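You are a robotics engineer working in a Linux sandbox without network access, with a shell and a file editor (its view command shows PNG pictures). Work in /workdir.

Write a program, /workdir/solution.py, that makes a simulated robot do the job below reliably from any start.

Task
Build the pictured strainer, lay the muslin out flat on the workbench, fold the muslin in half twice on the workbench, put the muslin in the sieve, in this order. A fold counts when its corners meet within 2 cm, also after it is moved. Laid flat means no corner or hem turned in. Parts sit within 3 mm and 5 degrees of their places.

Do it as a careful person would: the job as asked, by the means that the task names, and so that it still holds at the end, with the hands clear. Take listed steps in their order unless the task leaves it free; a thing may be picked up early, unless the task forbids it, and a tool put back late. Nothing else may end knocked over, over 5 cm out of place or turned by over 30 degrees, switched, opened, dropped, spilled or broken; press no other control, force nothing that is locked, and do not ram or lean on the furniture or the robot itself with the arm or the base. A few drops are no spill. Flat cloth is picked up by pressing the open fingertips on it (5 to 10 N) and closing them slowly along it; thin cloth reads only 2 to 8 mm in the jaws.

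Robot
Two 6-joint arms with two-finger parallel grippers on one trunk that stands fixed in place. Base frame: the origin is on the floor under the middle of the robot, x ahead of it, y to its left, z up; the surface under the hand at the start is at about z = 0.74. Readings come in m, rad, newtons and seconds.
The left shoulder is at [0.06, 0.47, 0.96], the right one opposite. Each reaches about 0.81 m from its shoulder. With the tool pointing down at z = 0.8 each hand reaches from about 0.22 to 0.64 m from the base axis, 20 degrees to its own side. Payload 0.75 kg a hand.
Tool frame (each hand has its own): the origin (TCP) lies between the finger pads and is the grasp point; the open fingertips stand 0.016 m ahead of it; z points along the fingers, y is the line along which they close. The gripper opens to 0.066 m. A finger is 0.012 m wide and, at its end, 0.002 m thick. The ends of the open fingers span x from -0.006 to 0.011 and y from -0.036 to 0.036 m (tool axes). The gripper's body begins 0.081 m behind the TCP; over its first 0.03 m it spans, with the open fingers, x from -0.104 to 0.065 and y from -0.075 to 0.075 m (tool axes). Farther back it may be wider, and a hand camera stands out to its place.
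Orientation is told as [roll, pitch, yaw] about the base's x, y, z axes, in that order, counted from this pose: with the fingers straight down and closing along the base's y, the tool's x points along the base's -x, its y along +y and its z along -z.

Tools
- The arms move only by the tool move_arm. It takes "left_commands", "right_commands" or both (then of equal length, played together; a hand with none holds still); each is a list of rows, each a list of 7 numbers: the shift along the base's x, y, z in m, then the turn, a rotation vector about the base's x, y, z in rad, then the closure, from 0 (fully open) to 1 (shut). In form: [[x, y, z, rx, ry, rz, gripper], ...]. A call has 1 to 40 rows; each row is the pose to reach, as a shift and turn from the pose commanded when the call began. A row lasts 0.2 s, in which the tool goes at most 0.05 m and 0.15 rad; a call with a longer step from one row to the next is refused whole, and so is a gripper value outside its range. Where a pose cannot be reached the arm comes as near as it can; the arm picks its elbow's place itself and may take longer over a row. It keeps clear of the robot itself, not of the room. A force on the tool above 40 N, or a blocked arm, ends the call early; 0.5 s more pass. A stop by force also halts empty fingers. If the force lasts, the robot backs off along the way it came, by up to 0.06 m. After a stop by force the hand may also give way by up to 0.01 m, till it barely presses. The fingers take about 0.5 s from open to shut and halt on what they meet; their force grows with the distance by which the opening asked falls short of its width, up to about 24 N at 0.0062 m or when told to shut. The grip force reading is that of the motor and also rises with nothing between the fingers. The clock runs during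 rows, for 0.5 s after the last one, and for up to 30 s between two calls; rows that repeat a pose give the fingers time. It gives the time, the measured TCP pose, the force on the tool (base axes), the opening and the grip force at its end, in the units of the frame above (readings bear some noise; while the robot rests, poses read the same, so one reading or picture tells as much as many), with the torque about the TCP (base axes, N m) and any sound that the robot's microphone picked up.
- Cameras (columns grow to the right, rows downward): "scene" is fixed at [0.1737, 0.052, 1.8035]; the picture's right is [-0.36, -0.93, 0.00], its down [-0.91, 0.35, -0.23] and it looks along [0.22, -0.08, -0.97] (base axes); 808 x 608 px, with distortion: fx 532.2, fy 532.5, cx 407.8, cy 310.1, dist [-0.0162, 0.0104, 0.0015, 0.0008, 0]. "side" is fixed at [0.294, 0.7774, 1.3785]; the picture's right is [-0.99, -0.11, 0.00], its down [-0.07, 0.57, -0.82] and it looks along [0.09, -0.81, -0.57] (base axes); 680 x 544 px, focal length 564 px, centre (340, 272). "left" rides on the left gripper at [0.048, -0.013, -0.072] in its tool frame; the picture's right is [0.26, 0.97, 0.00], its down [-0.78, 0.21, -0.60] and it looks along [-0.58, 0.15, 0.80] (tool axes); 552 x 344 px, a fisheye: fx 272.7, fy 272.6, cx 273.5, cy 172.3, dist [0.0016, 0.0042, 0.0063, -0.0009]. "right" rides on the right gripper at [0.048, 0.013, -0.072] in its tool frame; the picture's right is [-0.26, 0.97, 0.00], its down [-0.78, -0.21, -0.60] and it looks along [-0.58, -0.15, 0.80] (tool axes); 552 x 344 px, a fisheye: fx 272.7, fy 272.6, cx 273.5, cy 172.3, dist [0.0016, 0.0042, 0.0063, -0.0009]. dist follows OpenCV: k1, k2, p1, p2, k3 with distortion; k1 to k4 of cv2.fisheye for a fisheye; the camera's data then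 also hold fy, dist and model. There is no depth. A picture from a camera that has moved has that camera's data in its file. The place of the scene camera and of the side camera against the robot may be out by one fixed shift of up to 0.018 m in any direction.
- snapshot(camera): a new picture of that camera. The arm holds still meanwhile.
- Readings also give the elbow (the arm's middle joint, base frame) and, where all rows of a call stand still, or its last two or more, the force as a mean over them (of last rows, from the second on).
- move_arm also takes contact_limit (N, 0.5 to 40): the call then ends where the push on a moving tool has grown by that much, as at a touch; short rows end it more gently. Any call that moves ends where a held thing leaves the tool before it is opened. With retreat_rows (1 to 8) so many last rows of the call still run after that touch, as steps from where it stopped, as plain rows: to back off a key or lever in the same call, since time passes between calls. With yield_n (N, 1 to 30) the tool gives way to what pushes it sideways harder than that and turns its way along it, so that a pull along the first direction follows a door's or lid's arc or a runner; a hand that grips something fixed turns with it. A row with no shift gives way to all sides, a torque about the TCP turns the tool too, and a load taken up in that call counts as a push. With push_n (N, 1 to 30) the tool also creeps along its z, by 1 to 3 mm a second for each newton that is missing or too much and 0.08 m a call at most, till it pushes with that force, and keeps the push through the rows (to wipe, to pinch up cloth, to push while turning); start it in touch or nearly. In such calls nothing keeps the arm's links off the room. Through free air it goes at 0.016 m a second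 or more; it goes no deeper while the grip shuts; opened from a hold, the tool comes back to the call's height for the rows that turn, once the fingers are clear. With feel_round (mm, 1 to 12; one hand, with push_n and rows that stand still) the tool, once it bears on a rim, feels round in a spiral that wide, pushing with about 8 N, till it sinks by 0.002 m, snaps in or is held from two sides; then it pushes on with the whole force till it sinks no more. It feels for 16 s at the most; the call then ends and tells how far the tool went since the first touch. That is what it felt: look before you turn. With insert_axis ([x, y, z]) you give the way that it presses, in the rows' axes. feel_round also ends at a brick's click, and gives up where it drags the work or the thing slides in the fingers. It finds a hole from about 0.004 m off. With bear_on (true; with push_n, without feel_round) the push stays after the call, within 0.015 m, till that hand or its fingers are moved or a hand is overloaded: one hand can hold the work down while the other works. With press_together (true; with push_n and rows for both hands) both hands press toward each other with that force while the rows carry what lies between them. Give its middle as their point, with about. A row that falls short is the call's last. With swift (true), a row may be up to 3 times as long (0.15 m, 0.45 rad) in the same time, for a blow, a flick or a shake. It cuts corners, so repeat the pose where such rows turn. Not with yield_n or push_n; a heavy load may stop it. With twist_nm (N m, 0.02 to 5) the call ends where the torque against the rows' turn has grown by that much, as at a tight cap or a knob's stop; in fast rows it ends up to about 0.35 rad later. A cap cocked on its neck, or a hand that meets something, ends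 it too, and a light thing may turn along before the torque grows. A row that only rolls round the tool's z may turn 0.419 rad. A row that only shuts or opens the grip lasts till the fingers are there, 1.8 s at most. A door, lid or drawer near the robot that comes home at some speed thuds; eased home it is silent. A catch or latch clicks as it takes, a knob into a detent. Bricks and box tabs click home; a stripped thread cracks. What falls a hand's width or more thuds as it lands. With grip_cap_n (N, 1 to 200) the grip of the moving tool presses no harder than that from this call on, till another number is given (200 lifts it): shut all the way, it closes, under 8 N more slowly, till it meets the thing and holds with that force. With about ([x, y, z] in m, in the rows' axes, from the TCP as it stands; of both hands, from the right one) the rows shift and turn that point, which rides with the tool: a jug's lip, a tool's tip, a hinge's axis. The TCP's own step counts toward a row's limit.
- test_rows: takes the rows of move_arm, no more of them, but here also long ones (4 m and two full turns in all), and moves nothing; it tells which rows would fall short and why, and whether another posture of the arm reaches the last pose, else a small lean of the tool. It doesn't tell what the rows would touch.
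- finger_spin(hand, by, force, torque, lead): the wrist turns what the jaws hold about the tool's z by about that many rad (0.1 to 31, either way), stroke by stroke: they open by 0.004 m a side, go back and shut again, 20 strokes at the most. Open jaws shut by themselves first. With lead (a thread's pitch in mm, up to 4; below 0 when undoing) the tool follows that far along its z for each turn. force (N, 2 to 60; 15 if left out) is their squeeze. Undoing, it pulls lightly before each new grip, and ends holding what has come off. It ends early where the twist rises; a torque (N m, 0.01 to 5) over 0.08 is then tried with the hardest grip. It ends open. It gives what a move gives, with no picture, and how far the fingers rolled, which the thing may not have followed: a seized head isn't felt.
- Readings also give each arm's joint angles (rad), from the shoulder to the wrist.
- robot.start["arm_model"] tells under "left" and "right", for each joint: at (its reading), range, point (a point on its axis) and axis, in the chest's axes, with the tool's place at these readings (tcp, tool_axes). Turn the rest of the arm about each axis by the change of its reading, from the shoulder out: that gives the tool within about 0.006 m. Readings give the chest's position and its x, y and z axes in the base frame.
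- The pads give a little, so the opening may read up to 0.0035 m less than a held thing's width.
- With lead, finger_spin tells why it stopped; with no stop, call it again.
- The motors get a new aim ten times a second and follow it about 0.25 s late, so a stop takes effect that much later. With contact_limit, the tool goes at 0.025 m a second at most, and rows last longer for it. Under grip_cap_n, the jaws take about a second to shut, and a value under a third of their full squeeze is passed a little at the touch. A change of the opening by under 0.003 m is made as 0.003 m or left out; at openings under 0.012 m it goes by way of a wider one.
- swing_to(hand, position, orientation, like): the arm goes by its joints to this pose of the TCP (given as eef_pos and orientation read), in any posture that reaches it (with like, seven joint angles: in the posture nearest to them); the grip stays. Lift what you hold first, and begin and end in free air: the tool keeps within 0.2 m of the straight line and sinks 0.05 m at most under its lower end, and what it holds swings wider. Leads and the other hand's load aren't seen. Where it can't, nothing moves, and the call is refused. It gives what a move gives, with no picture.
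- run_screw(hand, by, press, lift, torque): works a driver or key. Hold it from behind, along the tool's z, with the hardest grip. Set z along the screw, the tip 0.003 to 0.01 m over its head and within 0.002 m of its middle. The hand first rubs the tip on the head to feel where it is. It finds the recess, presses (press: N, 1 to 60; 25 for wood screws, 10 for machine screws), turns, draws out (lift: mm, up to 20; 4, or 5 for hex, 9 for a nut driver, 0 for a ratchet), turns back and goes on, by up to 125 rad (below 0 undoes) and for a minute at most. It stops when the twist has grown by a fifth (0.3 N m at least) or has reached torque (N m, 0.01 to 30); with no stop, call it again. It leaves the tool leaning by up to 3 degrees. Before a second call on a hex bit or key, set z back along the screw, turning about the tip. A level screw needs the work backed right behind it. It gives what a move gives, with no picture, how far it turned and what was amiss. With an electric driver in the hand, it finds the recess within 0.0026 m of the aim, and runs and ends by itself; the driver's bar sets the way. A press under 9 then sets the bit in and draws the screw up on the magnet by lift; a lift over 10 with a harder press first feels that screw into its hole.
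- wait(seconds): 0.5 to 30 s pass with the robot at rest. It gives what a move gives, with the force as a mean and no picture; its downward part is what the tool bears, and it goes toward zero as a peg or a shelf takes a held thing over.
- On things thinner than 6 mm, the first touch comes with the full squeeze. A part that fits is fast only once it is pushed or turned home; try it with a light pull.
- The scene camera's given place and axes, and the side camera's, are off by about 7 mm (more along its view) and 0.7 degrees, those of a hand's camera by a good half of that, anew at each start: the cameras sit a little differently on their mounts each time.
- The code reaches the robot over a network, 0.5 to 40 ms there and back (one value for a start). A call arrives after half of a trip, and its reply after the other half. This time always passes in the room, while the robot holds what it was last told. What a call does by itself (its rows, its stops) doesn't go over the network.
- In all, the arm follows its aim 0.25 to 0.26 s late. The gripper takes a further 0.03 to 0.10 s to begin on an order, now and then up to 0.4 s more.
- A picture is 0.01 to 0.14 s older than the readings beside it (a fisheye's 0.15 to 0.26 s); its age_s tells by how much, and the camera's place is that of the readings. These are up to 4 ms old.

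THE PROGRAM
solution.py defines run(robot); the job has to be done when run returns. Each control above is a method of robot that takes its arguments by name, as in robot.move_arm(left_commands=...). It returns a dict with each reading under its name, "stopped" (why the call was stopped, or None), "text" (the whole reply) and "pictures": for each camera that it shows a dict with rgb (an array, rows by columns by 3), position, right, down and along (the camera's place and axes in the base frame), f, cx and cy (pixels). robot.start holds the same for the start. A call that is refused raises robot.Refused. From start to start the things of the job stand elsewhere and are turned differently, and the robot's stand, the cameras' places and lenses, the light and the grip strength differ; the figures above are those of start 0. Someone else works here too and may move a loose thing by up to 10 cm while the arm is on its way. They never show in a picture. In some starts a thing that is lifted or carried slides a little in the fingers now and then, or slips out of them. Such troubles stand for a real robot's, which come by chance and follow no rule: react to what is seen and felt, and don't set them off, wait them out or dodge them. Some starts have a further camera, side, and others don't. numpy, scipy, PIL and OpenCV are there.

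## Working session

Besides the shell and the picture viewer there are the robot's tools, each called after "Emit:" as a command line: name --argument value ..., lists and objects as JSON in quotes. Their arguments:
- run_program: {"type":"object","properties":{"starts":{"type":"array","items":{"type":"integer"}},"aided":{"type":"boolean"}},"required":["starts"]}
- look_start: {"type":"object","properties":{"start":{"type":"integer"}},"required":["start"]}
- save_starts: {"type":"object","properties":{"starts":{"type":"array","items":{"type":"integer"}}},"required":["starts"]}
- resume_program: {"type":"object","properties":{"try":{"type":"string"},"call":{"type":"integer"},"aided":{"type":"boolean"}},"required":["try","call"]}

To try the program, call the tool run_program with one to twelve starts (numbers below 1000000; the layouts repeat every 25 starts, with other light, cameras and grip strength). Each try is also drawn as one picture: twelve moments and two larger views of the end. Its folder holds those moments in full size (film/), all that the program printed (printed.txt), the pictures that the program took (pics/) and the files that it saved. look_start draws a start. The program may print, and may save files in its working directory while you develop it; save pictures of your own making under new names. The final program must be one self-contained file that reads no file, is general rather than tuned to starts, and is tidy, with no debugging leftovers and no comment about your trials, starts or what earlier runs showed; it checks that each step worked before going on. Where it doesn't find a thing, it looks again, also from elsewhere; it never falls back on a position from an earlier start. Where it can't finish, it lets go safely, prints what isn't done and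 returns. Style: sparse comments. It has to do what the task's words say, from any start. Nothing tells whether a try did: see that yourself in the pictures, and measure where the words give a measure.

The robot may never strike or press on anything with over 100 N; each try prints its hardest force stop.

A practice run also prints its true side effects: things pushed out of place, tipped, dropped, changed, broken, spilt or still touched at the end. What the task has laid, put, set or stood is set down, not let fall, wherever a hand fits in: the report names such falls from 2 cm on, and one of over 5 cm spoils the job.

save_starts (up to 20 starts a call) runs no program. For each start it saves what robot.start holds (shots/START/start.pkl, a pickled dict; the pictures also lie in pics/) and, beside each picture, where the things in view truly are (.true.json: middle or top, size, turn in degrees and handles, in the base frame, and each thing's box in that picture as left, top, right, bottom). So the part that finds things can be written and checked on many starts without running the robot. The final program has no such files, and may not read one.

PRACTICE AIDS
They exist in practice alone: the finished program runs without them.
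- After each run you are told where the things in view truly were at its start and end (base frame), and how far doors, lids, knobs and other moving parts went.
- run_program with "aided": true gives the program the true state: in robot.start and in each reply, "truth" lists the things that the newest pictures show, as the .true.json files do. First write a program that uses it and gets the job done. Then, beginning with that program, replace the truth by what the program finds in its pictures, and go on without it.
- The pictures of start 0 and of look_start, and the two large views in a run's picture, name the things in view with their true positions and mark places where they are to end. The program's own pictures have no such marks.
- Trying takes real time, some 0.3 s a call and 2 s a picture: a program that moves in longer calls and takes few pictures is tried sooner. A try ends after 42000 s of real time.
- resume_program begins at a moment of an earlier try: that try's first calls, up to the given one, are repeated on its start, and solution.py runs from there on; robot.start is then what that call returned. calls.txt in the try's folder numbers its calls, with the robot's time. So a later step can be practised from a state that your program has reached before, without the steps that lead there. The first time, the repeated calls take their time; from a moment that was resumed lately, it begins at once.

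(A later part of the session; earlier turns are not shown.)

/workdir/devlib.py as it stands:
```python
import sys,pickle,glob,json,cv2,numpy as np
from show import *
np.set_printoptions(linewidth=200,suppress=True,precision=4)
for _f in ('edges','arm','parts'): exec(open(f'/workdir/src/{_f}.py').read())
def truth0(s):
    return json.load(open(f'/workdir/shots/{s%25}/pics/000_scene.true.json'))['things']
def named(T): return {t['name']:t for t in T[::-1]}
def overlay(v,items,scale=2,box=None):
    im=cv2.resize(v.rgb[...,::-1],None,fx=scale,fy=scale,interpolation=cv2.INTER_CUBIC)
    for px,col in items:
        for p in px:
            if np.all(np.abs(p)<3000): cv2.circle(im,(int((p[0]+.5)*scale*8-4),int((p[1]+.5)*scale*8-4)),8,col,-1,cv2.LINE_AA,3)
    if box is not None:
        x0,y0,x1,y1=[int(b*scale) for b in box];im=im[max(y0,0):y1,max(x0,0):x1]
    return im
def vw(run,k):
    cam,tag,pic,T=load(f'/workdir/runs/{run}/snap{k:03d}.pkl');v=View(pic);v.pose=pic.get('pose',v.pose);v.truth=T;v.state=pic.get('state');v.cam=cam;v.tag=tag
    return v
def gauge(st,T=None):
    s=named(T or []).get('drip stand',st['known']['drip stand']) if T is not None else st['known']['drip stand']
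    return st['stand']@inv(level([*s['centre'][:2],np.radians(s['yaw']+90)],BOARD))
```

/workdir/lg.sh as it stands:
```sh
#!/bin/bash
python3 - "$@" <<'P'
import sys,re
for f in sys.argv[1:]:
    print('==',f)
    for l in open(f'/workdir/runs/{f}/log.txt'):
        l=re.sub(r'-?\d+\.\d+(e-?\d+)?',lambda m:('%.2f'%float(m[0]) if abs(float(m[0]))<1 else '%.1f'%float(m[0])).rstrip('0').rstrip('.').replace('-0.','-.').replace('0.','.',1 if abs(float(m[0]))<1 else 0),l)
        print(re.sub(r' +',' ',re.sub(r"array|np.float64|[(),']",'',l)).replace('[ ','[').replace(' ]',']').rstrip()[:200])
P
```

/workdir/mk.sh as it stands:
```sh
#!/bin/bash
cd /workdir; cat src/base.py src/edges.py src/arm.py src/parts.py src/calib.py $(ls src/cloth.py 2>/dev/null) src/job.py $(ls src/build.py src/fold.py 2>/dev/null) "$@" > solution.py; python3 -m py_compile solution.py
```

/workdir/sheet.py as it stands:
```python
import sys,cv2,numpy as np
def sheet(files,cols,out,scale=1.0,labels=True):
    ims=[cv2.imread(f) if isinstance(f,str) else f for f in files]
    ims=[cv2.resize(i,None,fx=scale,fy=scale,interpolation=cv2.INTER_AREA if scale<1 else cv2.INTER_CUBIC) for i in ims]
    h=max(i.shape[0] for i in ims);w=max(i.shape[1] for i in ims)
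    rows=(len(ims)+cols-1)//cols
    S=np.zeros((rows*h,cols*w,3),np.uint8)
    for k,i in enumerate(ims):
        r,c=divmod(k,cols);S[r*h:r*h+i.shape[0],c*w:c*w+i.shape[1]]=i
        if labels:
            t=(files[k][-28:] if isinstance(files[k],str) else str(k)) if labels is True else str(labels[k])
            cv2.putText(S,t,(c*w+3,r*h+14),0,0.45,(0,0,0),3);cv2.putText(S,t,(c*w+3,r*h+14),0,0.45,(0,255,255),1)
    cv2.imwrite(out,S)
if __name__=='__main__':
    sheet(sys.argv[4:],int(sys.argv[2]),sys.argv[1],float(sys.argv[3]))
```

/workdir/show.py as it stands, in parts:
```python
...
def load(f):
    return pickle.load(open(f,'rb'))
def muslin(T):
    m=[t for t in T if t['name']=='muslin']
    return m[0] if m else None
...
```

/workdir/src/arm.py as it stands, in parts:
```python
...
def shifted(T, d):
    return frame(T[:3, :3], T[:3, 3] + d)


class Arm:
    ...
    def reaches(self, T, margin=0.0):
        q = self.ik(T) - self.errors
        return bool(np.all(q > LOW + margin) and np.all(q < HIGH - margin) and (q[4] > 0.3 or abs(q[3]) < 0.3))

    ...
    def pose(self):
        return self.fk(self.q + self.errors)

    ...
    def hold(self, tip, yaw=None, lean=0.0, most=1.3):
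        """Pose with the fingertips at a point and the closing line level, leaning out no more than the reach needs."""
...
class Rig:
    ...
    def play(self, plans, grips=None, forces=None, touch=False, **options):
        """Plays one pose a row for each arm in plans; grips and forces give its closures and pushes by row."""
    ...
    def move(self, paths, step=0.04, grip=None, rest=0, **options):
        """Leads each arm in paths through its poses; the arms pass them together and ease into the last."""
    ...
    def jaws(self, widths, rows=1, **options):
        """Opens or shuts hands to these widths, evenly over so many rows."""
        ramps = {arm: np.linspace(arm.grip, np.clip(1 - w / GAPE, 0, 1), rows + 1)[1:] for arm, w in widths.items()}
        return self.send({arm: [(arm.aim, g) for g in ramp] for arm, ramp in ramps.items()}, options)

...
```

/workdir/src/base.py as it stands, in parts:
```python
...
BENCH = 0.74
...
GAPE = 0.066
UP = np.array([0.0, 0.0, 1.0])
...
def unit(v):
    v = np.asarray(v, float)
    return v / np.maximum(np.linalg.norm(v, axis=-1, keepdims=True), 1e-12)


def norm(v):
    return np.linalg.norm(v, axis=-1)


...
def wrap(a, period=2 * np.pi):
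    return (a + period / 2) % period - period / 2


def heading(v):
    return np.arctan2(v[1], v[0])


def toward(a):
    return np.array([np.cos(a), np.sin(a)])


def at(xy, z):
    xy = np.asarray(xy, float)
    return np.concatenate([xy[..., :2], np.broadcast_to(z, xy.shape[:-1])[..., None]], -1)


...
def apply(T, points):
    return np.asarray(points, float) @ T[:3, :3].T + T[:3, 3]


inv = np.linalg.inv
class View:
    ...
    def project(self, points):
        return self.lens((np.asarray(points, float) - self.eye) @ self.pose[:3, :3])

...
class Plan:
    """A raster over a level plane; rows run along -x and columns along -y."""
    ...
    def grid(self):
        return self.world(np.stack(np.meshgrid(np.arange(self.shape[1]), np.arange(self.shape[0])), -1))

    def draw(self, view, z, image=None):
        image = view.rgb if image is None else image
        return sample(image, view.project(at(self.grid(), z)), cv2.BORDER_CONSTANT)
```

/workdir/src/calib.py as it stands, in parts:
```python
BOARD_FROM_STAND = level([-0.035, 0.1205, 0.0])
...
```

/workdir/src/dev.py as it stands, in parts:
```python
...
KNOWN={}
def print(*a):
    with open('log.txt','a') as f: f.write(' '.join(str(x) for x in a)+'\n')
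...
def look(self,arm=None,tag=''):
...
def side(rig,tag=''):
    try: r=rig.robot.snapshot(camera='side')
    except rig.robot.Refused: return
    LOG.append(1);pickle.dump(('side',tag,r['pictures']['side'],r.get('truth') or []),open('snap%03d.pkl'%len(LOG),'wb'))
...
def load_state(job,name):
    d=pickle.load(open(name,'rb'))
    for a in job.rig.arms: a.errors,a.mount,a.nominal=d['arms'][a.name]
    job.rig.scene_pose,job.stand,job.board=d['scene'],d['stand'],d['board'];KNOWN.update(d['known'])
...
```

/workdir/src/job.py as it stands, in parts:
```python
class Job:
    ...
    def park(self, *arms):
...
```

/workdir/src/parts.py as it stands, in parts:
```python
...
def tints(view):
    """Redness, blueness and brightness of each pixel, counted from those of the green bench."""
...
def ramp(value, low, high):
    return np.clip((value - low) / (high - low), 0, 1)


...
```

View /workdir/v/a.png

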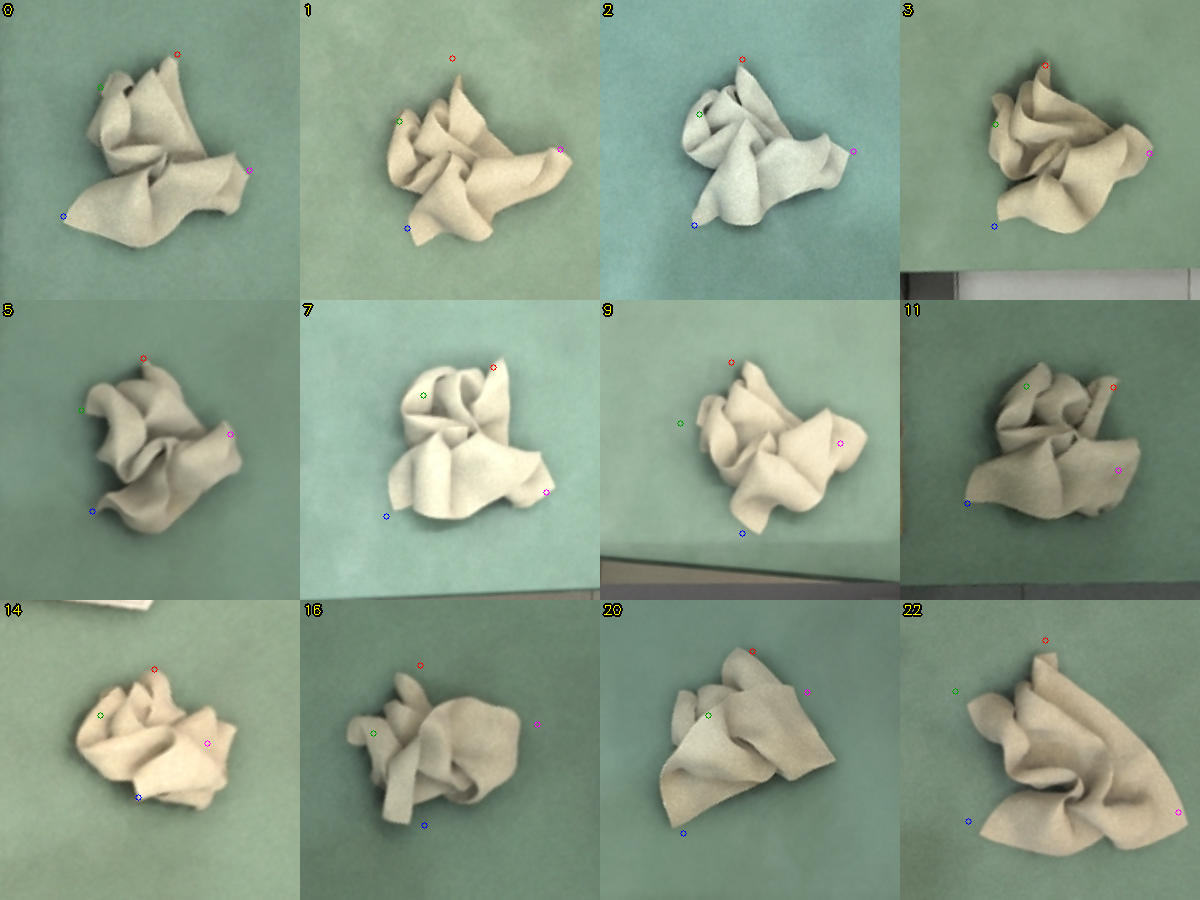

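```bash
cd /workdir && cat > src/cloth.py <<'E'


SIDE = 0.28


def creamy(view):
    """How much each pixel looks like the muslin rather than the bench, the wood or the robot."""
    a, b, light = tints(view).transpose(2, 0, 1)
    return ramp(a, 0.04, 0.18) * ramp(a - 0.5 * b, 0.44, 0.36) * ramp(light - 3 * b, -1.1, -0.7)


class Patch:
    """The muslin's silhouette on the bench, as a closed line of evenly spaced points."""

    STEP = 0.002

    def __init__(self, plan, mask):
        self.plan, self.mask = plan, mask
        self.area = mask.sum() * plan.step ** 2
        rim = max(cv2.findContours(mask.astype(np.uint8), cv2.RETR_EXTERNAL, cv2.CHAIN_APPROX_NONE)[0], key=len)[:, 0]
        rim = ndimage.gaussian_filter1d(plan.world(rim), 1.5, axis=0, mode='wrap')
        rim = np.vstack([rim, rim[:1]])
        run = np.r_[0, np.cumsum(norm(np.diff(rim, axis=0)))]
        marks = np.arange(0, run[-1], self.STEP)
        self.rim = np.stack([np.interp(marks, run, rim[:, k]) for k in (0, 1)], -1)
        if cross(self.rim, np.roll(self.rim, -1, 0)).sum() < 0:
            self.rim = self.rim[::-1]
        self.middle = plan.world(np.argwhere(mask).mean(0)[::-1])

    def tips(self, span=0.024, least=0.6):
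        """Convex corners of the silhouette: place, inward direction and the angle that the line turns by."""
        n = int(span / self.STEP)
        back, ahead = np.roll(self.rim, n, 0) - self.rim, np.roll(self.rim, -n, 0) - self.rim
        turn = np.arctan2(cross(-back, ahead), np.sum(-back * ahead, -1))
        best = (turn == ndimage.maximum_filter1d(turn, 2 * n - 3, mode='wrap')) & (turn > least)
        return [(self.rim[i], unit(unit(back[i]) + unit(ahead[i])), turn[i]) for i in np.flatnonzero(best)]


def cross(a, b):
    return a[..., 0] * b[..., 1] - a[..., 1] * b[..., 0]
E
cat > src/fold.py <<'E'


class Folder:
    def __init__(self, job):
        self.job, self.rig = job, job.rig
        self.left, self.right = job.rig.arms
        self.bench = job.board @ inv(BOARD_FROM_STAND)
        self.yaw = heading(self.bench[:, 0])
        self.plan = Plan(self.bench[:2, 3] + [-0.34, -0.66], self.bench[:2, 3] + [0.28, -0.02], 0.001)
        self.zone = self.local(self.plan.grid())
        self.home = self.world([-0.2, float(np.clip(-0.14 - 0.4 * self.bench[1, 3], -0.22, -0.15))])

    def world(self, uw):
        return apply(self.bench, at(uw, 0.0))[..., :2]

    def local(self, xy):
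        return apply(inv(self.bench), at(xy, 0.0))[..., :2]

    def see(self, tag=''):
        view = self.rig.look(None, tag)
        u, w = self.zone.transpose(2, 0, 1)
        mask = (self.plan.draw(view, BENCH + 0.004, creamy(view)) > 0.5) & (u > -0.232) & (u < 0.185) & (w < -0.12) & (w > -0.55)
        mask = cv2.morphologyEx(mask.astype(np.uint8), cv2.MORPH_OPEN, np.ones((5, 5), np.uint8))
        labels, n = ndimage.label(mask)
        if n == 0:
            return None
        return Patch(self.plan, ndimage.binary_fill_holes(labels == 1 + np.argmax(np.bincount(labels.ravel())[1:])))

    def jaw_yaw(self, arm, xy, along):
        """The yaw nearest to one that closes along a direction, of those with which the hand gets there."""
        bearing = arm.bearing(xy)
        twist = wrap(heading(along) - np.pi / 2 - bearing, np.pi)
        for share in np.linspace(1, 0, 11):
            if arm.reaches(arm.hold(at(xy, BENCH), bearing + share * twist, most=0.85)):
                break
        return bearing + share * twist

    def touching(self, arm, xy, yaw, height=0.0):
        T = arm.hold(at(xy, BENCH + height), yaw)
        return shifted(T, 0.005 * abs(T[2, 0]) * UP)

    def pinch(self, spots, gap=0.04, newtons=7.0, rows=6):
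        """Pinches the cloth at each hand's spot and yaw; gives the hands that hold it."""
        rig = self.rig
        poses = {arm: self.touching(arm, *spot) for arm, spot in spots.items()}
        rig.move({arm: [shifted(arm.pose, max(BENCH + 0.08 - arm.p[2], 0) * UP), shifted(T, 0.06 * UP), shifted(T, 0.012 * UP)] for arm, T in poses.items()},
                 step=0.045, grip=1 - gap / GAPE)
        for arm in spots: rig.look(arm, 'above')
        push = np.r_[0, 0.5, np.ones(rows + 3), 0.3][:, None] * newtons * -UP
        grip = np.r_[[1 - gap / GAPE] * 3, np.linspace(1 - gap / GAPE, 1, rows + 1)[1:], 1, 1, 1]
        rig.play({arm: [T] * len(push) for arm, T in poses.items()}, {arm: grip for arm in poses}, {arm: push for arm in poses})
        print('   pinch', [(arm.name, round(arm.width * 1000, 1), (arm.p - T[:3, 3]) * 1000) for arm, T in poses.items()])
        for arm in spots: rig.look(arm, 'pinched')
        return [arm for arm in poses if arm.width > 0.0008]

    def carry(self, tracks, step=0.04, **options):
        """Leads the fingertips through points given as place and height, each hand turning with its arm."""
        paths = {}
        for arm, track in tracks.items():
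            twist = np.clip(wrap(heading(-arm.pose[:, 1]) + np.pi / 2 - arm.bearing(arm.p)), -1.5, 1.5)
            paths[arm] = []
            for xy, height in track:
                for share in np.linspace(1, 0, 6):
                    T = self.touching(arm, xy, arm.bearing(xy) + share * twist, height)
                    if arm.reaches(T):
                        break
                twist *= share
                paths[arm].append(T)
        return self.rig.move(paths, step, **options)

    def let_go(self, *arms, gap=0.035):
        self.rig.jaws({arm: gap for arm in arms}, 3)
        self.rig.move({arm: [shifted(arm.pose, 0.01 * UP), shifted(arm.pose, 0.07 * UP)] for arm in arms}, 0.03)

    def withdraw(self, arm):
        self.carry({arm: [(self.world([-0.22, -0.58]) if arm.side < 0 else self.world([-0.26, 0.05]), 0.26)]}, 0.048)
E
cat > src/exp8.py <<'E'

def state_for(robot):
    import re
    s=int(re.search(r'start(\d+)',os.getcwd())[1]);return f'/workdir/states/{s}.pkl'
def mus():
    m=KNOWN['muslin'];return np.array(m['own_corners']),m.get('lies_open')
def report(f,tag):
    c,o=mus();print(tag,round(f.rig.clock),'open',o,'L',(norm(c-f.left.tip)*1000).round(),'R',(norm(c-f.right.tip)*1000).round(),'w',f.left.width,f.right.width)

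def run(robot):
    job=Job(robot);rig=job.rig
    load_state(job,state_for(robot));job.park()
    f=Folder(job);L,R=rig.arms
    def take(arm,tip,inward,depth=0.022):
        p=tip+depth*inward
        return f.pinch({arm:(p,f.jaw_yaw(arm,p,inward[::-1]*[1,-1]))})
    for k in range(3):
        patch=f.see('start')
        tip,inward,turn=max(patch.tips(),key=lambda t:t[2]+10*norm(t[0]-patch.middle))
        if take(R,tip,inward): break
        f.let_go(R);f.withdraw(R)
    report(f,'first')
    d=toward(f.yaw-1.05)
    H=f.home
    def lay_tip(length):
        f.carry({R:[(R.tip[:2],0.15),(H+0.1*d,0.42),(H-0.02*d,0.42)]},rest=2)
        f.carry({R:[(H-0.02*d,length+0.01),(H+0.3*length*d,0.72*length),(H+0.8*length*d,0.25*length),(H+length*d,0.006)]},0.03)
    lay_tip(0.37)
    patch=f.see('laid');report(f,'laid')
    tip,inward,turn=max(patch.tips(),key=lambda t:norm(t[0]-R.tip[:2]))
    length=norm(tip-R.tip[:2]);print('length',length,tip-H)
    if norm(tip-H)>0.05:
        lay_tip(length)
        patch=f.see('laid');report(f,'laid')
        tip,inward,turn=max(patch.tips(),key=lambda t:norm(t[0]-R.tip[:2]))
    f.let_go(R);f.withdraw(R)
    patch=f.see('free')
    tip,inward,turn=min(patch.tips(),key=lambda t:norm(t[0]-tip))
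    for k in range(3):
        if take(L,tip,inward,0.022+0.008*k): break
        f.let_go(L)
    last=None
    for it in range(3):
        patch=f.see('choose');report(f,'choose')
        A=L.tip[:2]
        def score(t):
            r=norm(t[0]-A)
            return -abs(r-0.265)/0.03+min(t[2],1.5)-(0 if last is None else 3*(norm(t[0]-last)<0.06))
        tip,inward,turn=max(patch.tips(),key=score)
        print('  tip',norm(tip-A),turn)
        for k in range(2):
            if take(R,tip,inward,0.022+0.008*k): break
            f.let_go(R)
        span=min(norm(R.tip[:2]-A),0.3)
        h=f.local(H)
        def both(u,z): return {L:(f.world([u,h[1]]),z),R:(f.world([u,h[1]-span]),z)}
        def go(steps,**k): f.carry({a:[s[a] for s in steps] for a in (L,R)},**k)
        go([{a:(a.tip[:2],0.12) for a in (L,R)},both(-0.05,0.3),both(0.05,0.31)],rest=2)
        f.see('hang');side(rig);report(f,'hang')
        go([both(0.05,0.27),both(-0.03,0.2),both(-0.13,0.09),both(-0.2,0.006)],step=0.03)
        f.see('spread');report(f,'spread')
        last=R.tip[:2]
        f.let_go(R);f.withdraw(R)
        f.see('spread');
        if mus()[1]>0.85: break
    f.let_go(L);job.park()
    f.see('end');report(f,'end')
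E
./mk.sh src/dev.py src/exp8.py; python3 - <<'E'
import json
print([t for t in json.load(open('/workdir/shots/2/pics/000_scene.true.json'))['things'] if t['name']=='muslin'])
E
```

```text
[{'name': 'muslin', 'centre': [0.46, -0.065, 0.761], 'corners': [[0.381, -0.058, 0.766], [0.458, -0.168, 0.741], [0.55, -0.058, 0.748], [0.462, 0.003, 0.779]], 'top_z': 0.795, 'own_corners': [[0.55, -0.058, 0.748], [0.495, -0.015, 0.741], [0.384, -0.01, 0.741], [0.458, -0.168, 0.741]], 'lies_open': 0.22, 'box': [463, 316, 547, 407]}]
```

Emit:
run_program --starts '[2,5,11,20]' --aided true

```text
start 2: the program ran to its end; ended at 125 s after 82 calls; force stops 1, the hardest at 40 N; side effects: none; picture: runs/014_start2/film.png
truly, at the start (base frame, m): bamboo leg middle [0.392, 0.387, 0.81], turned 87.0 degrees; bamboo leg middle [0.389, 0.327, 0.81], turned 87.0 degrees; bamboo leg middle [0.385, 0.267, 0.81], turned 87.0 degrees; bamboo leg middle [0.382, 0.207, 0.81], turned 87.0 degrees; sieve middle [0.557, 0.467, 0.772], turned -93.0 degrees; muslin middle [0.46, -0.065, 0.761], its own corners [[0.55, -0.058, 0.748], [0.495, -0.015, 0.741], [0.384, -0.01, 0.741], [0.458, -0.168, 0.741]], 22% lying open; workbench top [0.637, -0.043, 0.74], turned 87.0 degrees; sieve top [0.557, 0.467, 0.772], turned 87.0 degrees; parts board middle [0.515, 0.35, 0.75], turned -93.0 degrees; drip stand middle [0.543, 0.228, 0.771], turned -93.0 degrees; basket middle [0.397, -0.4, 0.765], turned -93.0 degrees
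truly, at the end (base frame, m): bamboo leg middle [0.392, 0.387, 0.81], turned 87.0 degrees; bamboo leg middle [0.389, 0.327, 0.81], turned 87.0 degrees; bamboo leg middle [0.385, 0.267, 0.81], turned 87.0 degrees; bamboo leg middle [0.382, 0.207, 0.81], turned 87.0 degrees; sieve middle [0.557, 0.467, 0.772], turned -93.0 degrees; muslin middle [0.586, -0.004, 0.762], its own corners [[0.557, -0.036, 0.748], [0.578, 0.01, 0.74], [0.561, -0.074, 0.743], [0.558, 0.04, 0.741]], 20% lying open; workbench top [0.637, -0.043, 0.74], turned 87.0 degrees; sieve top [0.557, 0.467, 0.772], turned 87.0 degrees; drip stand middle [0.543, 0.228, 0.771], turned -93.0 degrees; leaflet middle [0.823, 0.188, 0.873], turned -87.0 degrees; yellow key middle [0.416, -0.666, 0.773], slid to -0.0 (shut 0.0, open 0.002); basket middle [0.397, -0.4, 0.765], turned -93.0 degrees; pouch middle [0.375, -0.774, 0.759]
truly, parts that move: yellow key slides from 0 (shut) to 2 (open) mm: -0 at the start, -0 to -0 on the way, -0 at the end

start 5: the program ran to its end; ended at 137 s after 67 calls; force stops 0; side effects: none; picture: runs/014_start5/film.png
truly, at the start (base frame, m): bamboo leg middle [0.338, 0.324, 0.81], turned 89.0 degrees; bamboo leg middle [0.336, 0.264, 0.81], turned 89.0 degrees; bamboo leg middle [0.335, 0.204, 0.81], turned 89.0 degrees; bamboo leg middle [0.334, 0.144, 0.81], turned 89.0 degrees; sieve middle [0.551, 0.4, 0.772], turned 178.0 degrees; muslin middle [0.461, -0.12, 0.76], its own corners [[0.552, -0.113, 0.741], [0.5, -0.052, 0.741], [0.399, -0.062, 0.741], [0.477, -0.2, 0.741]], 21% lying open; workbench top [0.599, -0.096, 0.74], turned 89.0 degrees; sieve top [0.551, 0.4, 0.772], turned -2.0 degrees; drip stand middle [0.495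, 0.171, 0.771], turned -91.0 degrees; parts board middle [0.462, 0.292, 0.75], turned -91.0 degrees; basket middle [0.374, -0.462, 0.765], turned -91.0 degrees
truly, at the end (base frame, m): bamboo leg middle [0.338, 0.324, 0.81], turned 89.0 degrees; bamboo leg middle [0.336, 0.264, 0.81], turned 89.0 degrees; bamboo leg middle [0.335, 0.204, 0.81], turned 89.0 degrees; bamboo leg middle [0.334, 0.144, 0.81], turned 89.0 degrees; sieve middle [0.551, 0.4, 0.772], turned 178.0 degrees; muslin middle [0.303, -0.183, 0.751], its own corners [[0.283, -0.009, 0.744], [0.312, -0.149, 0.763], [0.298, -0.235, 0.741], [0.428, -0.212, 0.744]], 37% lying open; workbench top [0.599, -0.096, 0.74], turned 89.0 degrees; sieve top [0.551, 0.4, 0.772], turned -2.0 degrees; basket middle [0.374, -0.462, 0.765], turned -91.0 degrees; yellow key middle [0.403, -0.727, 0.773], slid to -0.0 (shut 0.0, open 0.002)
truly, parts that move: yellow key slides from 0 (shut) to 2 (open) mm: -0 at the start, -0 to -0 on the way, -0 at the end

start 11: the program ran to its end; ended at 130 s after 68 calls; force stops 0; side effects: none; picture: runs/014_start11/film.png
truly, at the start (base frame, m): bamboo leg middle [0.335, 0.333, 0.81], turned 91.0 degrees; bamboo leg middle [0.336, 0.273, 0.81], turned 91.0 degrees; bamboo leg middle [0.337, 0.213, 0.81], turned 91.0 degrees; bamboo leg middle [0.338, 0.153, 0.81], turned 91.0 degrees; sieve middle [0.553, 0.444, 0.772], turned -10.0 degrees; muslin middle [0.397, -0.078, 0.762], its own corners [[0.46, -0.142, 0.754], [0.461, -0.054, 0.74], [0.344, 0.004, 0.742], [0.377, -0.147, 0.741]], 23% lying open; workbench top [0.61, -0.078, 0.74], turned 91.0 degrees; sieve top [0.553, 0.444, 0.772], turned 170.0 degrees; drip stand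 middle [0.497, 0.186, 0.771], turned -89.0 degrees; parts board middle [0.46, 0.305, 0.75], turned -89.0 degrees; basket middle [0.396, -0.451, 0.765], turned -89.0 degrees
truly, at the end (base frame, m): bamboo leg middle [0.335, 0.333, 0.81], turned 91.0 degrees; bamboo leg middle [0.336, 0.273, 0.81], turned 91.0 degrees; bamboo leg middle [0.337, 0.213, 0.81], turned 91.0 degrees; bamboo leg middle [0.338, 0.153, 0.81], turned 91.0 degrees; sieve middle [0.553, 0.444, 0.772], turned -10.0 degrees; muslin middle [0.286, -0.135, 0.751], its own corners [[0.3, -0.26, 0.741], [0.318, -0.155, 0.759], [0.306, -0.013, 0.741], [0.225, -0.225, 0.72]], 20% lying open; workbench top [0.61, -0.078, 0.74], turned 91.0 degrees; sieve top [0.553, 0.444, 0.772], turned 170.0 degrees; basket middle [0.396, -0.451, 0.765], turned -89.0 degrees; yellow key middle [0.433, -0.715, 0.773], slid to -0.0 (shut 0.0, open 0.002)
truly, parts that move: yellow key slides from 0 (shut) to 2 (open) mm: -0 at the start, -0 to -0 on the way, -0 at the end

start 20: the program ran to its end; ended at 119 s after 68 calls; force stops 0; side effects: none; picture: runs/014_start20/film.png
truly, at the start (base frame, m): bamboo leg middle [0.342, 0.341, 0.81], turned 88.0 degrees; bamboo leg middle [0.34, 0.281, 0.81], turned 88.0 degrees; bamboo leg middle [0.337, 0.221, 0.81], turned 88.0 degrees; bamboo leg middle [0.335, 0.161, 0.81], turned 88.0 degrees; sieve middle [0.52, 0.44, 0.772], turned -18.0 degrees; muslin middle [0.433, -0.11, 0.761], its own corners [[0.531, -0.112, 0.741], [0.467, -0.068, 0.741], [0.349, -0.044, 0.741], [0.49, -0.167, 0.743]], 24% lying open; workbench top [0.594, -0.085, 0.74], turned 88.0 degrees; sieve top [0.52, 0.44, 0.772], turned 162.0 degrees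; parts board middle [0.466, 0.306, 0.75], turned -92.0 degrees; drip stand middle [0.496, 0.184, 0.771], turned -92.0 degrees; leaflet middle [0.779, 0.148, 0.873], turned -98.0 degrees
truly, at the end (base frame, m): bamboo leg middle [0.342, 0.341, 0.81], turned 88.0 degrees; bamboo leg middle [0.34, 0.281, 0.81], turned 88.0 degrees; bamboo leg middle [0.337, 0.221, 0.81], turned 88.0 degrees; bamboo leg middle [0.335, 0.161, 0.81], turned 88.0 degrees; sieve middle [0.52, 0.44, 0.772], turned -18.0 degrees; muslin middle [0.321, -0.164, 0.75], its own corners [[0.282, -0.004, 0.741], [0.415, -0.15, 0.749], [0.281, -0.34, 0.741], [0.314, -0.191, 0.74]], 31% lying open; workbench top [0.594, -0.085, 0.74], turned 88.0 degrees; sieve top [0.52, 0.44, 0.772], turned 162.0 degrees; basket middle [0.36, -0.445, 0.765], turned -92.0 degrees; yellow key middle [0.383, -0.712, 0.773], slid to -0.0 (shut 0.0, open 0.002); small balance middle [0.463, -0.665, 0.772], turned -92.0 degrees; pouch middle [0.344, -0.82, 0.759]
truly, parts that move: yellow key slides from 0 (shut) to 2 (open) mm: -0 at the start, -0 to -0 on the way, -0 at the end
```

```bash
cd /workdir && ./lg.sh 014_start2 014_start5 014_start11 014_start20; python3 show.py 7 220 scene runs/014_start5 runs/014_start20
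```

```text
== 014_start2
 pinch [right 5.7 [.65 .63 .13]]
first 18 open .2 L [770. 716. 672. 832.] R [154. 95. 26. 159.] w .07 .01
laid 27 open .32 L [740. 795. 943. 839.] R [252. 176. 28. 172.] w .07 0
length .25 [.04 -.11]
laid 36 open .35 L [670. 693. 838. 724.] R [232. 177. 28. 183.] w .07 0
 pinch [left 6.2 [-1.2 -4.8 2]]
choose 54 open .35 L [16. 65. 195. 44.] R [397. 389. 317. 362.] w .01 .03
 tip .25 .98
 STOP 62.8 stopped in row 8 right hand: the held thing left the tool; the commanded pose is now the measured one
 pinch [right 11.1 [2.8 .84 2.3]]
hang 67 open .2 L [15. 138. 196. 30.] R [224. 195. 42. 194.] w 0 0
spread 68 open .2 L [16. 155. 198. 43.] R [224. 196. 43. 193.] w 0 0
choose 73 open .1 L [16. 215. 320. 195.] R [429. 426. 407. 422.] w 0 .03
 tip .2 2.2
 pinch [right 0 [26.7 -7.7 17.7]]
 pinch [right 40.5 [22.7 -9.5 1.4]]
hang 86 open .1 L [17. 215. 312. 195.] R [322. 164. 187. 157.] w 0 0
spread 87 open .1 L [17. 217. 311. 196.] R [321. 161. 187. 156.] w 0 0
choose 94 open .1 L [17. 217. 317. 195.] R [471. 460. 434. 456.] w 0 .03
 tip .21 2.3
 STOP 97.4 stopped in row 13 right hand: the force on the tool passed its limit at 40 N the readings are from after the stop; the commanded pose is now the measured one
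 pinch [right 0 [-1.3 -.65 12.8]]
 pinch [right 0 [-2.3 -2.4 7.9]]
hang 114 open .09 L [17. 216. 317. 196.] R [262. 174. 246. 149.] w 0 .04
spread 115 open .1 L [17. 216. 316. 195.] R [312. 231. 298. 207.] w 0 .04
end 125 open .2 L [305. 310. 315. 313.] R [705. 753. 683. 766.] w .03 .04
== 014_start5
 pinch [right 5.9 [3.3 .31 -.52]]
first 17 open .21 L [817. 739. 728. 863.] R [137. 104. 25. 130.] w .07 .01
laid 26 open .31 L [798. 872. 992. 870.] R [237. 142. 16. 187.] w .07 0
length .24 [.04 -.13]
laid 36 open .26 L [710. 739. 871. 775.] R [209. 159. 16. 153.] w .07 0
 pinch [left 8.6 [5 -.58 1.6]]
choose 54 open .27 L [24. 58. 188. 52.] R [419. 415. 338. 369.] w .01 .03
 tip .23 1.2
 pinch [right 2.5 [4.1 1.9 .07]]
hang 66 open .25 L [13. 139. 164. 94.] R [210. 166. 56. 172.] w .01 0
spread 70 open .31 L [22. 127. 176. 73.] R [222. 148. 65. 146.] w .01 0
choose 74 open .32 L [22. 127. 173. 72.] R [453. 396. 327. 400.] w .01 .04
 tip .19 1.7
 pinch [right 8.1 [2.8 2.9 .1]]
hang 90 open .21 L [18. 147. 203. 244.] R [188. 78. 120. 242.] w .01 0
spread 94 open .45 L [23. 126. 180. 189.] R [198. 82. 18. 201.] w .01 0
choose 108 open .46 L [23. 124. 180. 189.] R [462. 360. 324. 434.] w .01 .03
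 tip .26 .63
 pinch [right 8.3 [3.3 .9 -.08]]
hang 121 open .19 L [18. 127. 206. 238.] R [245. 119. 62. 157.] w .01 0
spread 125 open .33 L [23. 123. 195. 226.] R [253. 126. 49. 146.] w .01 0
end 137 open .37 L [656. 774. 859. 859.] R [642. 521. 471. 521.] w .04 .03
== 014_start11
 pinch [right 5 [-.58 -.59 -2.4]]
first 19 open .23 L [811. 736. 656. 792.] R [22. 76. 176. 83.] w .07 .01
laid 28 open .38 L [1002. 814. 767. 864.] R [18. 224. 314. 149.] w .07 0
length .32 [-.03 -.08]
laid 38 open .41 L [955. 790. 783. 799.] R [18. 225. 316. 173.] w .07 0
 pinch [left 2 [1.7 -3.6 1.1]]
choose 52 open .41 L [280. 64. 86. 110.] R [331. 350. 457. 369.] w 0 .04
 tip .28 1.4
 pinch [right 6.2 [3.1 4 -.3]]
hang 66 open .15 L [270. 126. 101. 240.] R [27. 232. 292. 217.] w 0 0
spread 70 open .48 L [267. 112. 61. 222.] R [26. 226. 327. 182.] w 0 0
choose 80 open .48 L [275. 111. 62. 221.] R [246. 414. 500. 373.] w 0 .03
 tip .22 1.1
 pinch [right 1.8 [1.2 2.3 -.77]]
hang 91 open .13 L [241. 131. 100. 214.] R [217. 101. 214. 26.] w 0 0
spread 94 open .29 L [196. 128. 14. 213.] R [101. 94. 217. 24.] w 0 0
choose 99 open .29 L [194. 128. 14. 233.] R [343. 358. 458. 276.] w 0 .03
 tip .2 1.4
 pinch [right 1.9 [.55 3.7 -.37]]
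hang 110 open .16 L [208. 127. 46. 210.] R [23. 62. 204. 140.] w 0 0
spread 113 open .19 L [214. 130. 16. 218.] R [23. 65. 207. 92.] w 0 0
end 130 open .2 L [881. 780. 662. 854.] R [454. 519. 641. 486.] w .03 .03
== 014_start20
 pinch [right 2.1 [4 2.3 1]]
first 12 open .24 L [800. 748. 692. 844.] R [164. 90. 29. 163.] w .07 0
laid 22 open .4 L [739. 844. 971. 790.] R [287. 177. 26. 217.] w .07 0
length .28 [.04 -.08]
laid 31 open .4 L [650. 754. 894. 704.] R [288. 187. 27. 231.] w .07 0
 pinch [left 1.6 [4 1.1 3.2]]
choose 45 open .4 L [30. 92. 269. 84.] R [460. 382. 311. 453.] w 0 .04
 tip .28 1.9
 pinch [right 4.6 [3.6 2.6 1.5]]
hang 60 open .25 L [31. 132. 281. 197.] R [287. 183. 28. 230.] w 0 0
spread 64 open .39 L [29. 134. 289. 208.] R [290. 176. 30. 239.] w 0 0
choose 70 open .42 L [29. 133. 282. 212.] R [461. 377. 273. 406.] w 0 .03
 tip .22 1.3
 pinch [right 1.6 [1.8 1.8 1.3]]
hang 81 open .12 L [29. 196. 322. 204.] R [216. 259. 245. 25.] w 0 0
spread 85 open .55 L [26. 128. 311. 199.] R [220. 240. 202. 25.] w 0 0
choose 90 open .58 L [26. 129. 313. 209.] R [451. 471. 368. 287.] w 0 .03
 tip .32 2.5
 STOP 96.7 stopped in row 6 right hand: the held thing left the tool; the commanded pose is now the measured one
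 pinch [right 18.9 [1.3 .02 .72]]
hang 100 open .2 L [27. 201. 307. 199.] R [305. 236. 16. 221.] w 0 0
spread 104 open .29 L [26. 176. 305. 170.] R [308. 207. 16. 126.] w 0 0
end 119 open .31 L [652. 797. 953. 820.] R [644. 553. 402. 502.] w .03 .03
```

View /workdir/v/a.png

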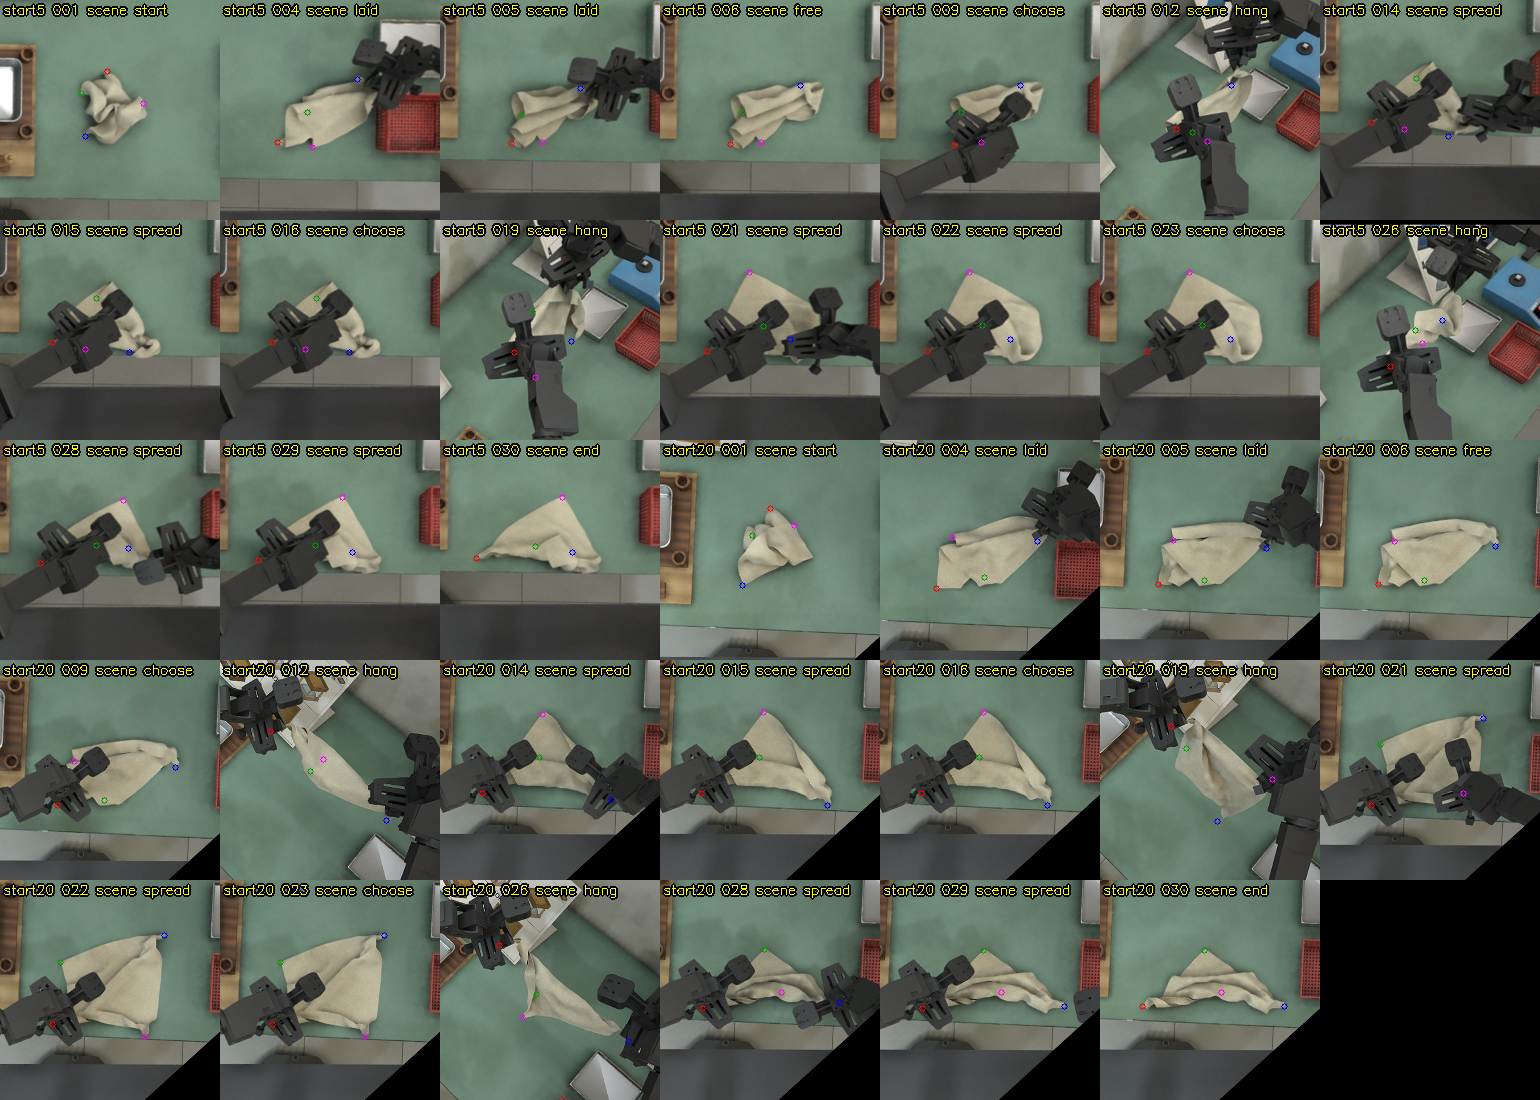

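```bash
cd /workdir && cat > raw.py <<'E'
import sys
from devlib import *
# raw.py cols scale run k k k ... [run k ...]
cols=int(sys.argv[1]);sc=float(sys.argv[2]);ims=[];lab=[]
for a in sys.argv[3:]:
    if '_' in a: run=a;continue
    v=vw(run,int(a));im=v.rgb[...,::-1].copy();m=muslin(v.truth)
    if v.cam in('left','right'): im=im[::-1,::-1].copy()
    elif m:
        u=v.project(np.array(m['centre']));x,y=int(np.clip(u[0]-138,0,v.w-276)),int(np.clip(u[1]-86,0,v.h-172))
        if v.cam=='side': x,y=int(np.clip(u[0]-184,0,v.w-368)),int(np.clip(u[1]-115,0,v.h-230));im=cv2.resize(im[y:y+230,x:x+368],(552,344),interpolation=cv2.INTER_CUBIC)
        else: im=cv2.resize(im[y:y+172,x:x+276],(552,344),interpolation=cv2.INTER_CUBIC)
    else: im=cv2.resize(im,(552,344))
    ims.append(im);lab.append(f'{run[4:]} {a} {v.cam} {v.tag}')
sheet(ims,cols,'/workdir/v/a.png',sc,lab)
E
python3 raw.py 3 0.9 014_start20 7 8 17 18 19 20 22 24 25
```

```text
(no output)
```

View /workdir/v/a.png

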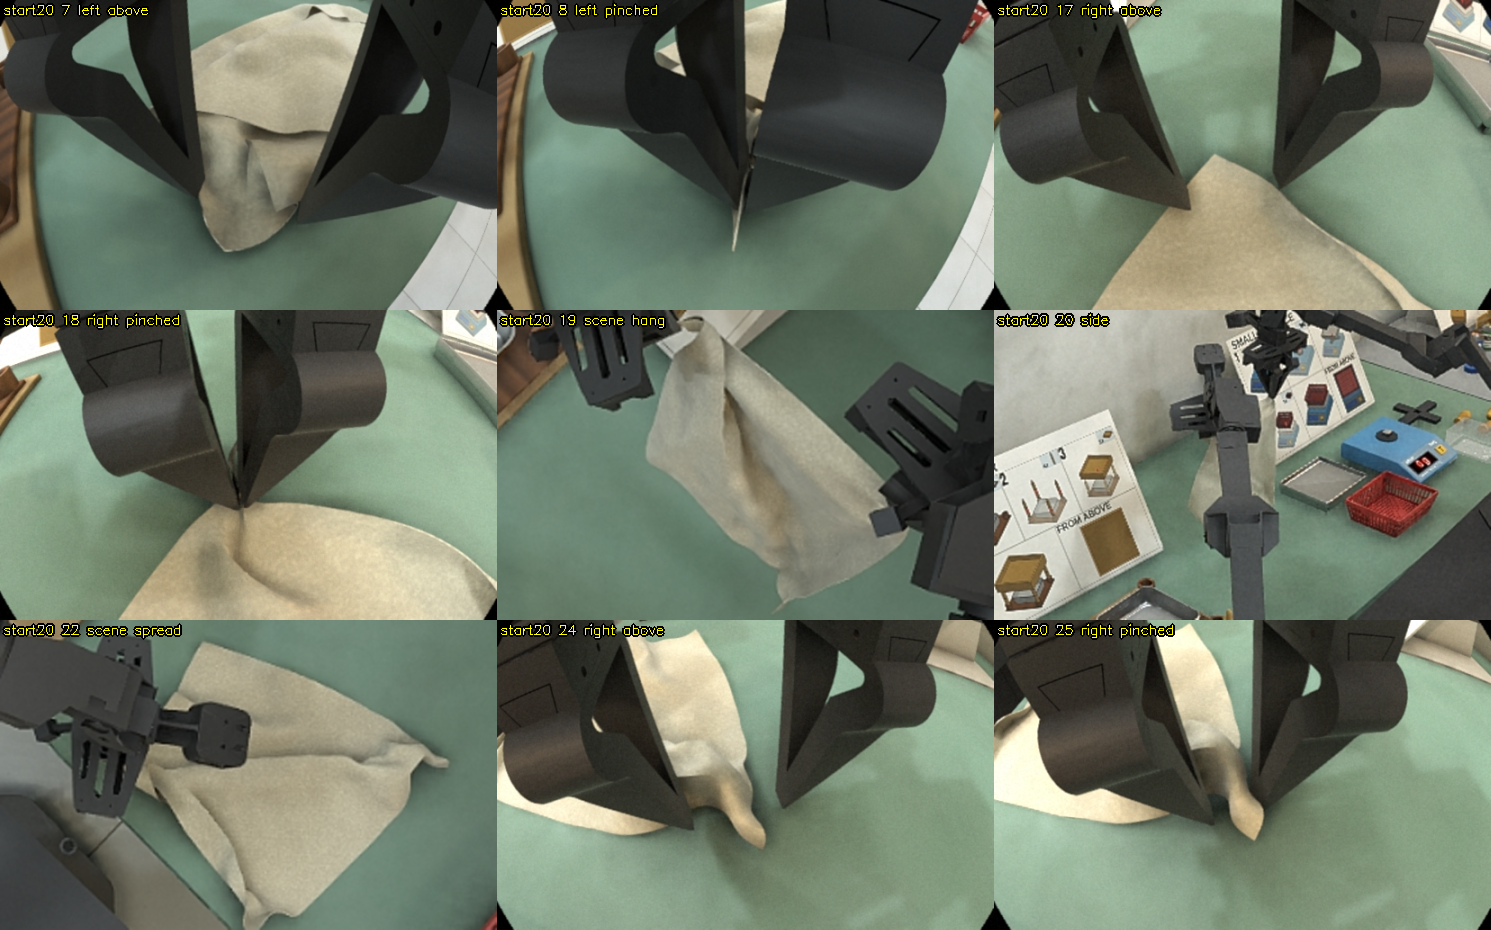

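```bash
cd /workdir && python3 raw.py 4 0.7 014_start20 6 10 11 15 014_start11 6 9 15 22 014_start5 6 22 29 30 014_start11 10 17 24 30
```

```text
(no output)
```

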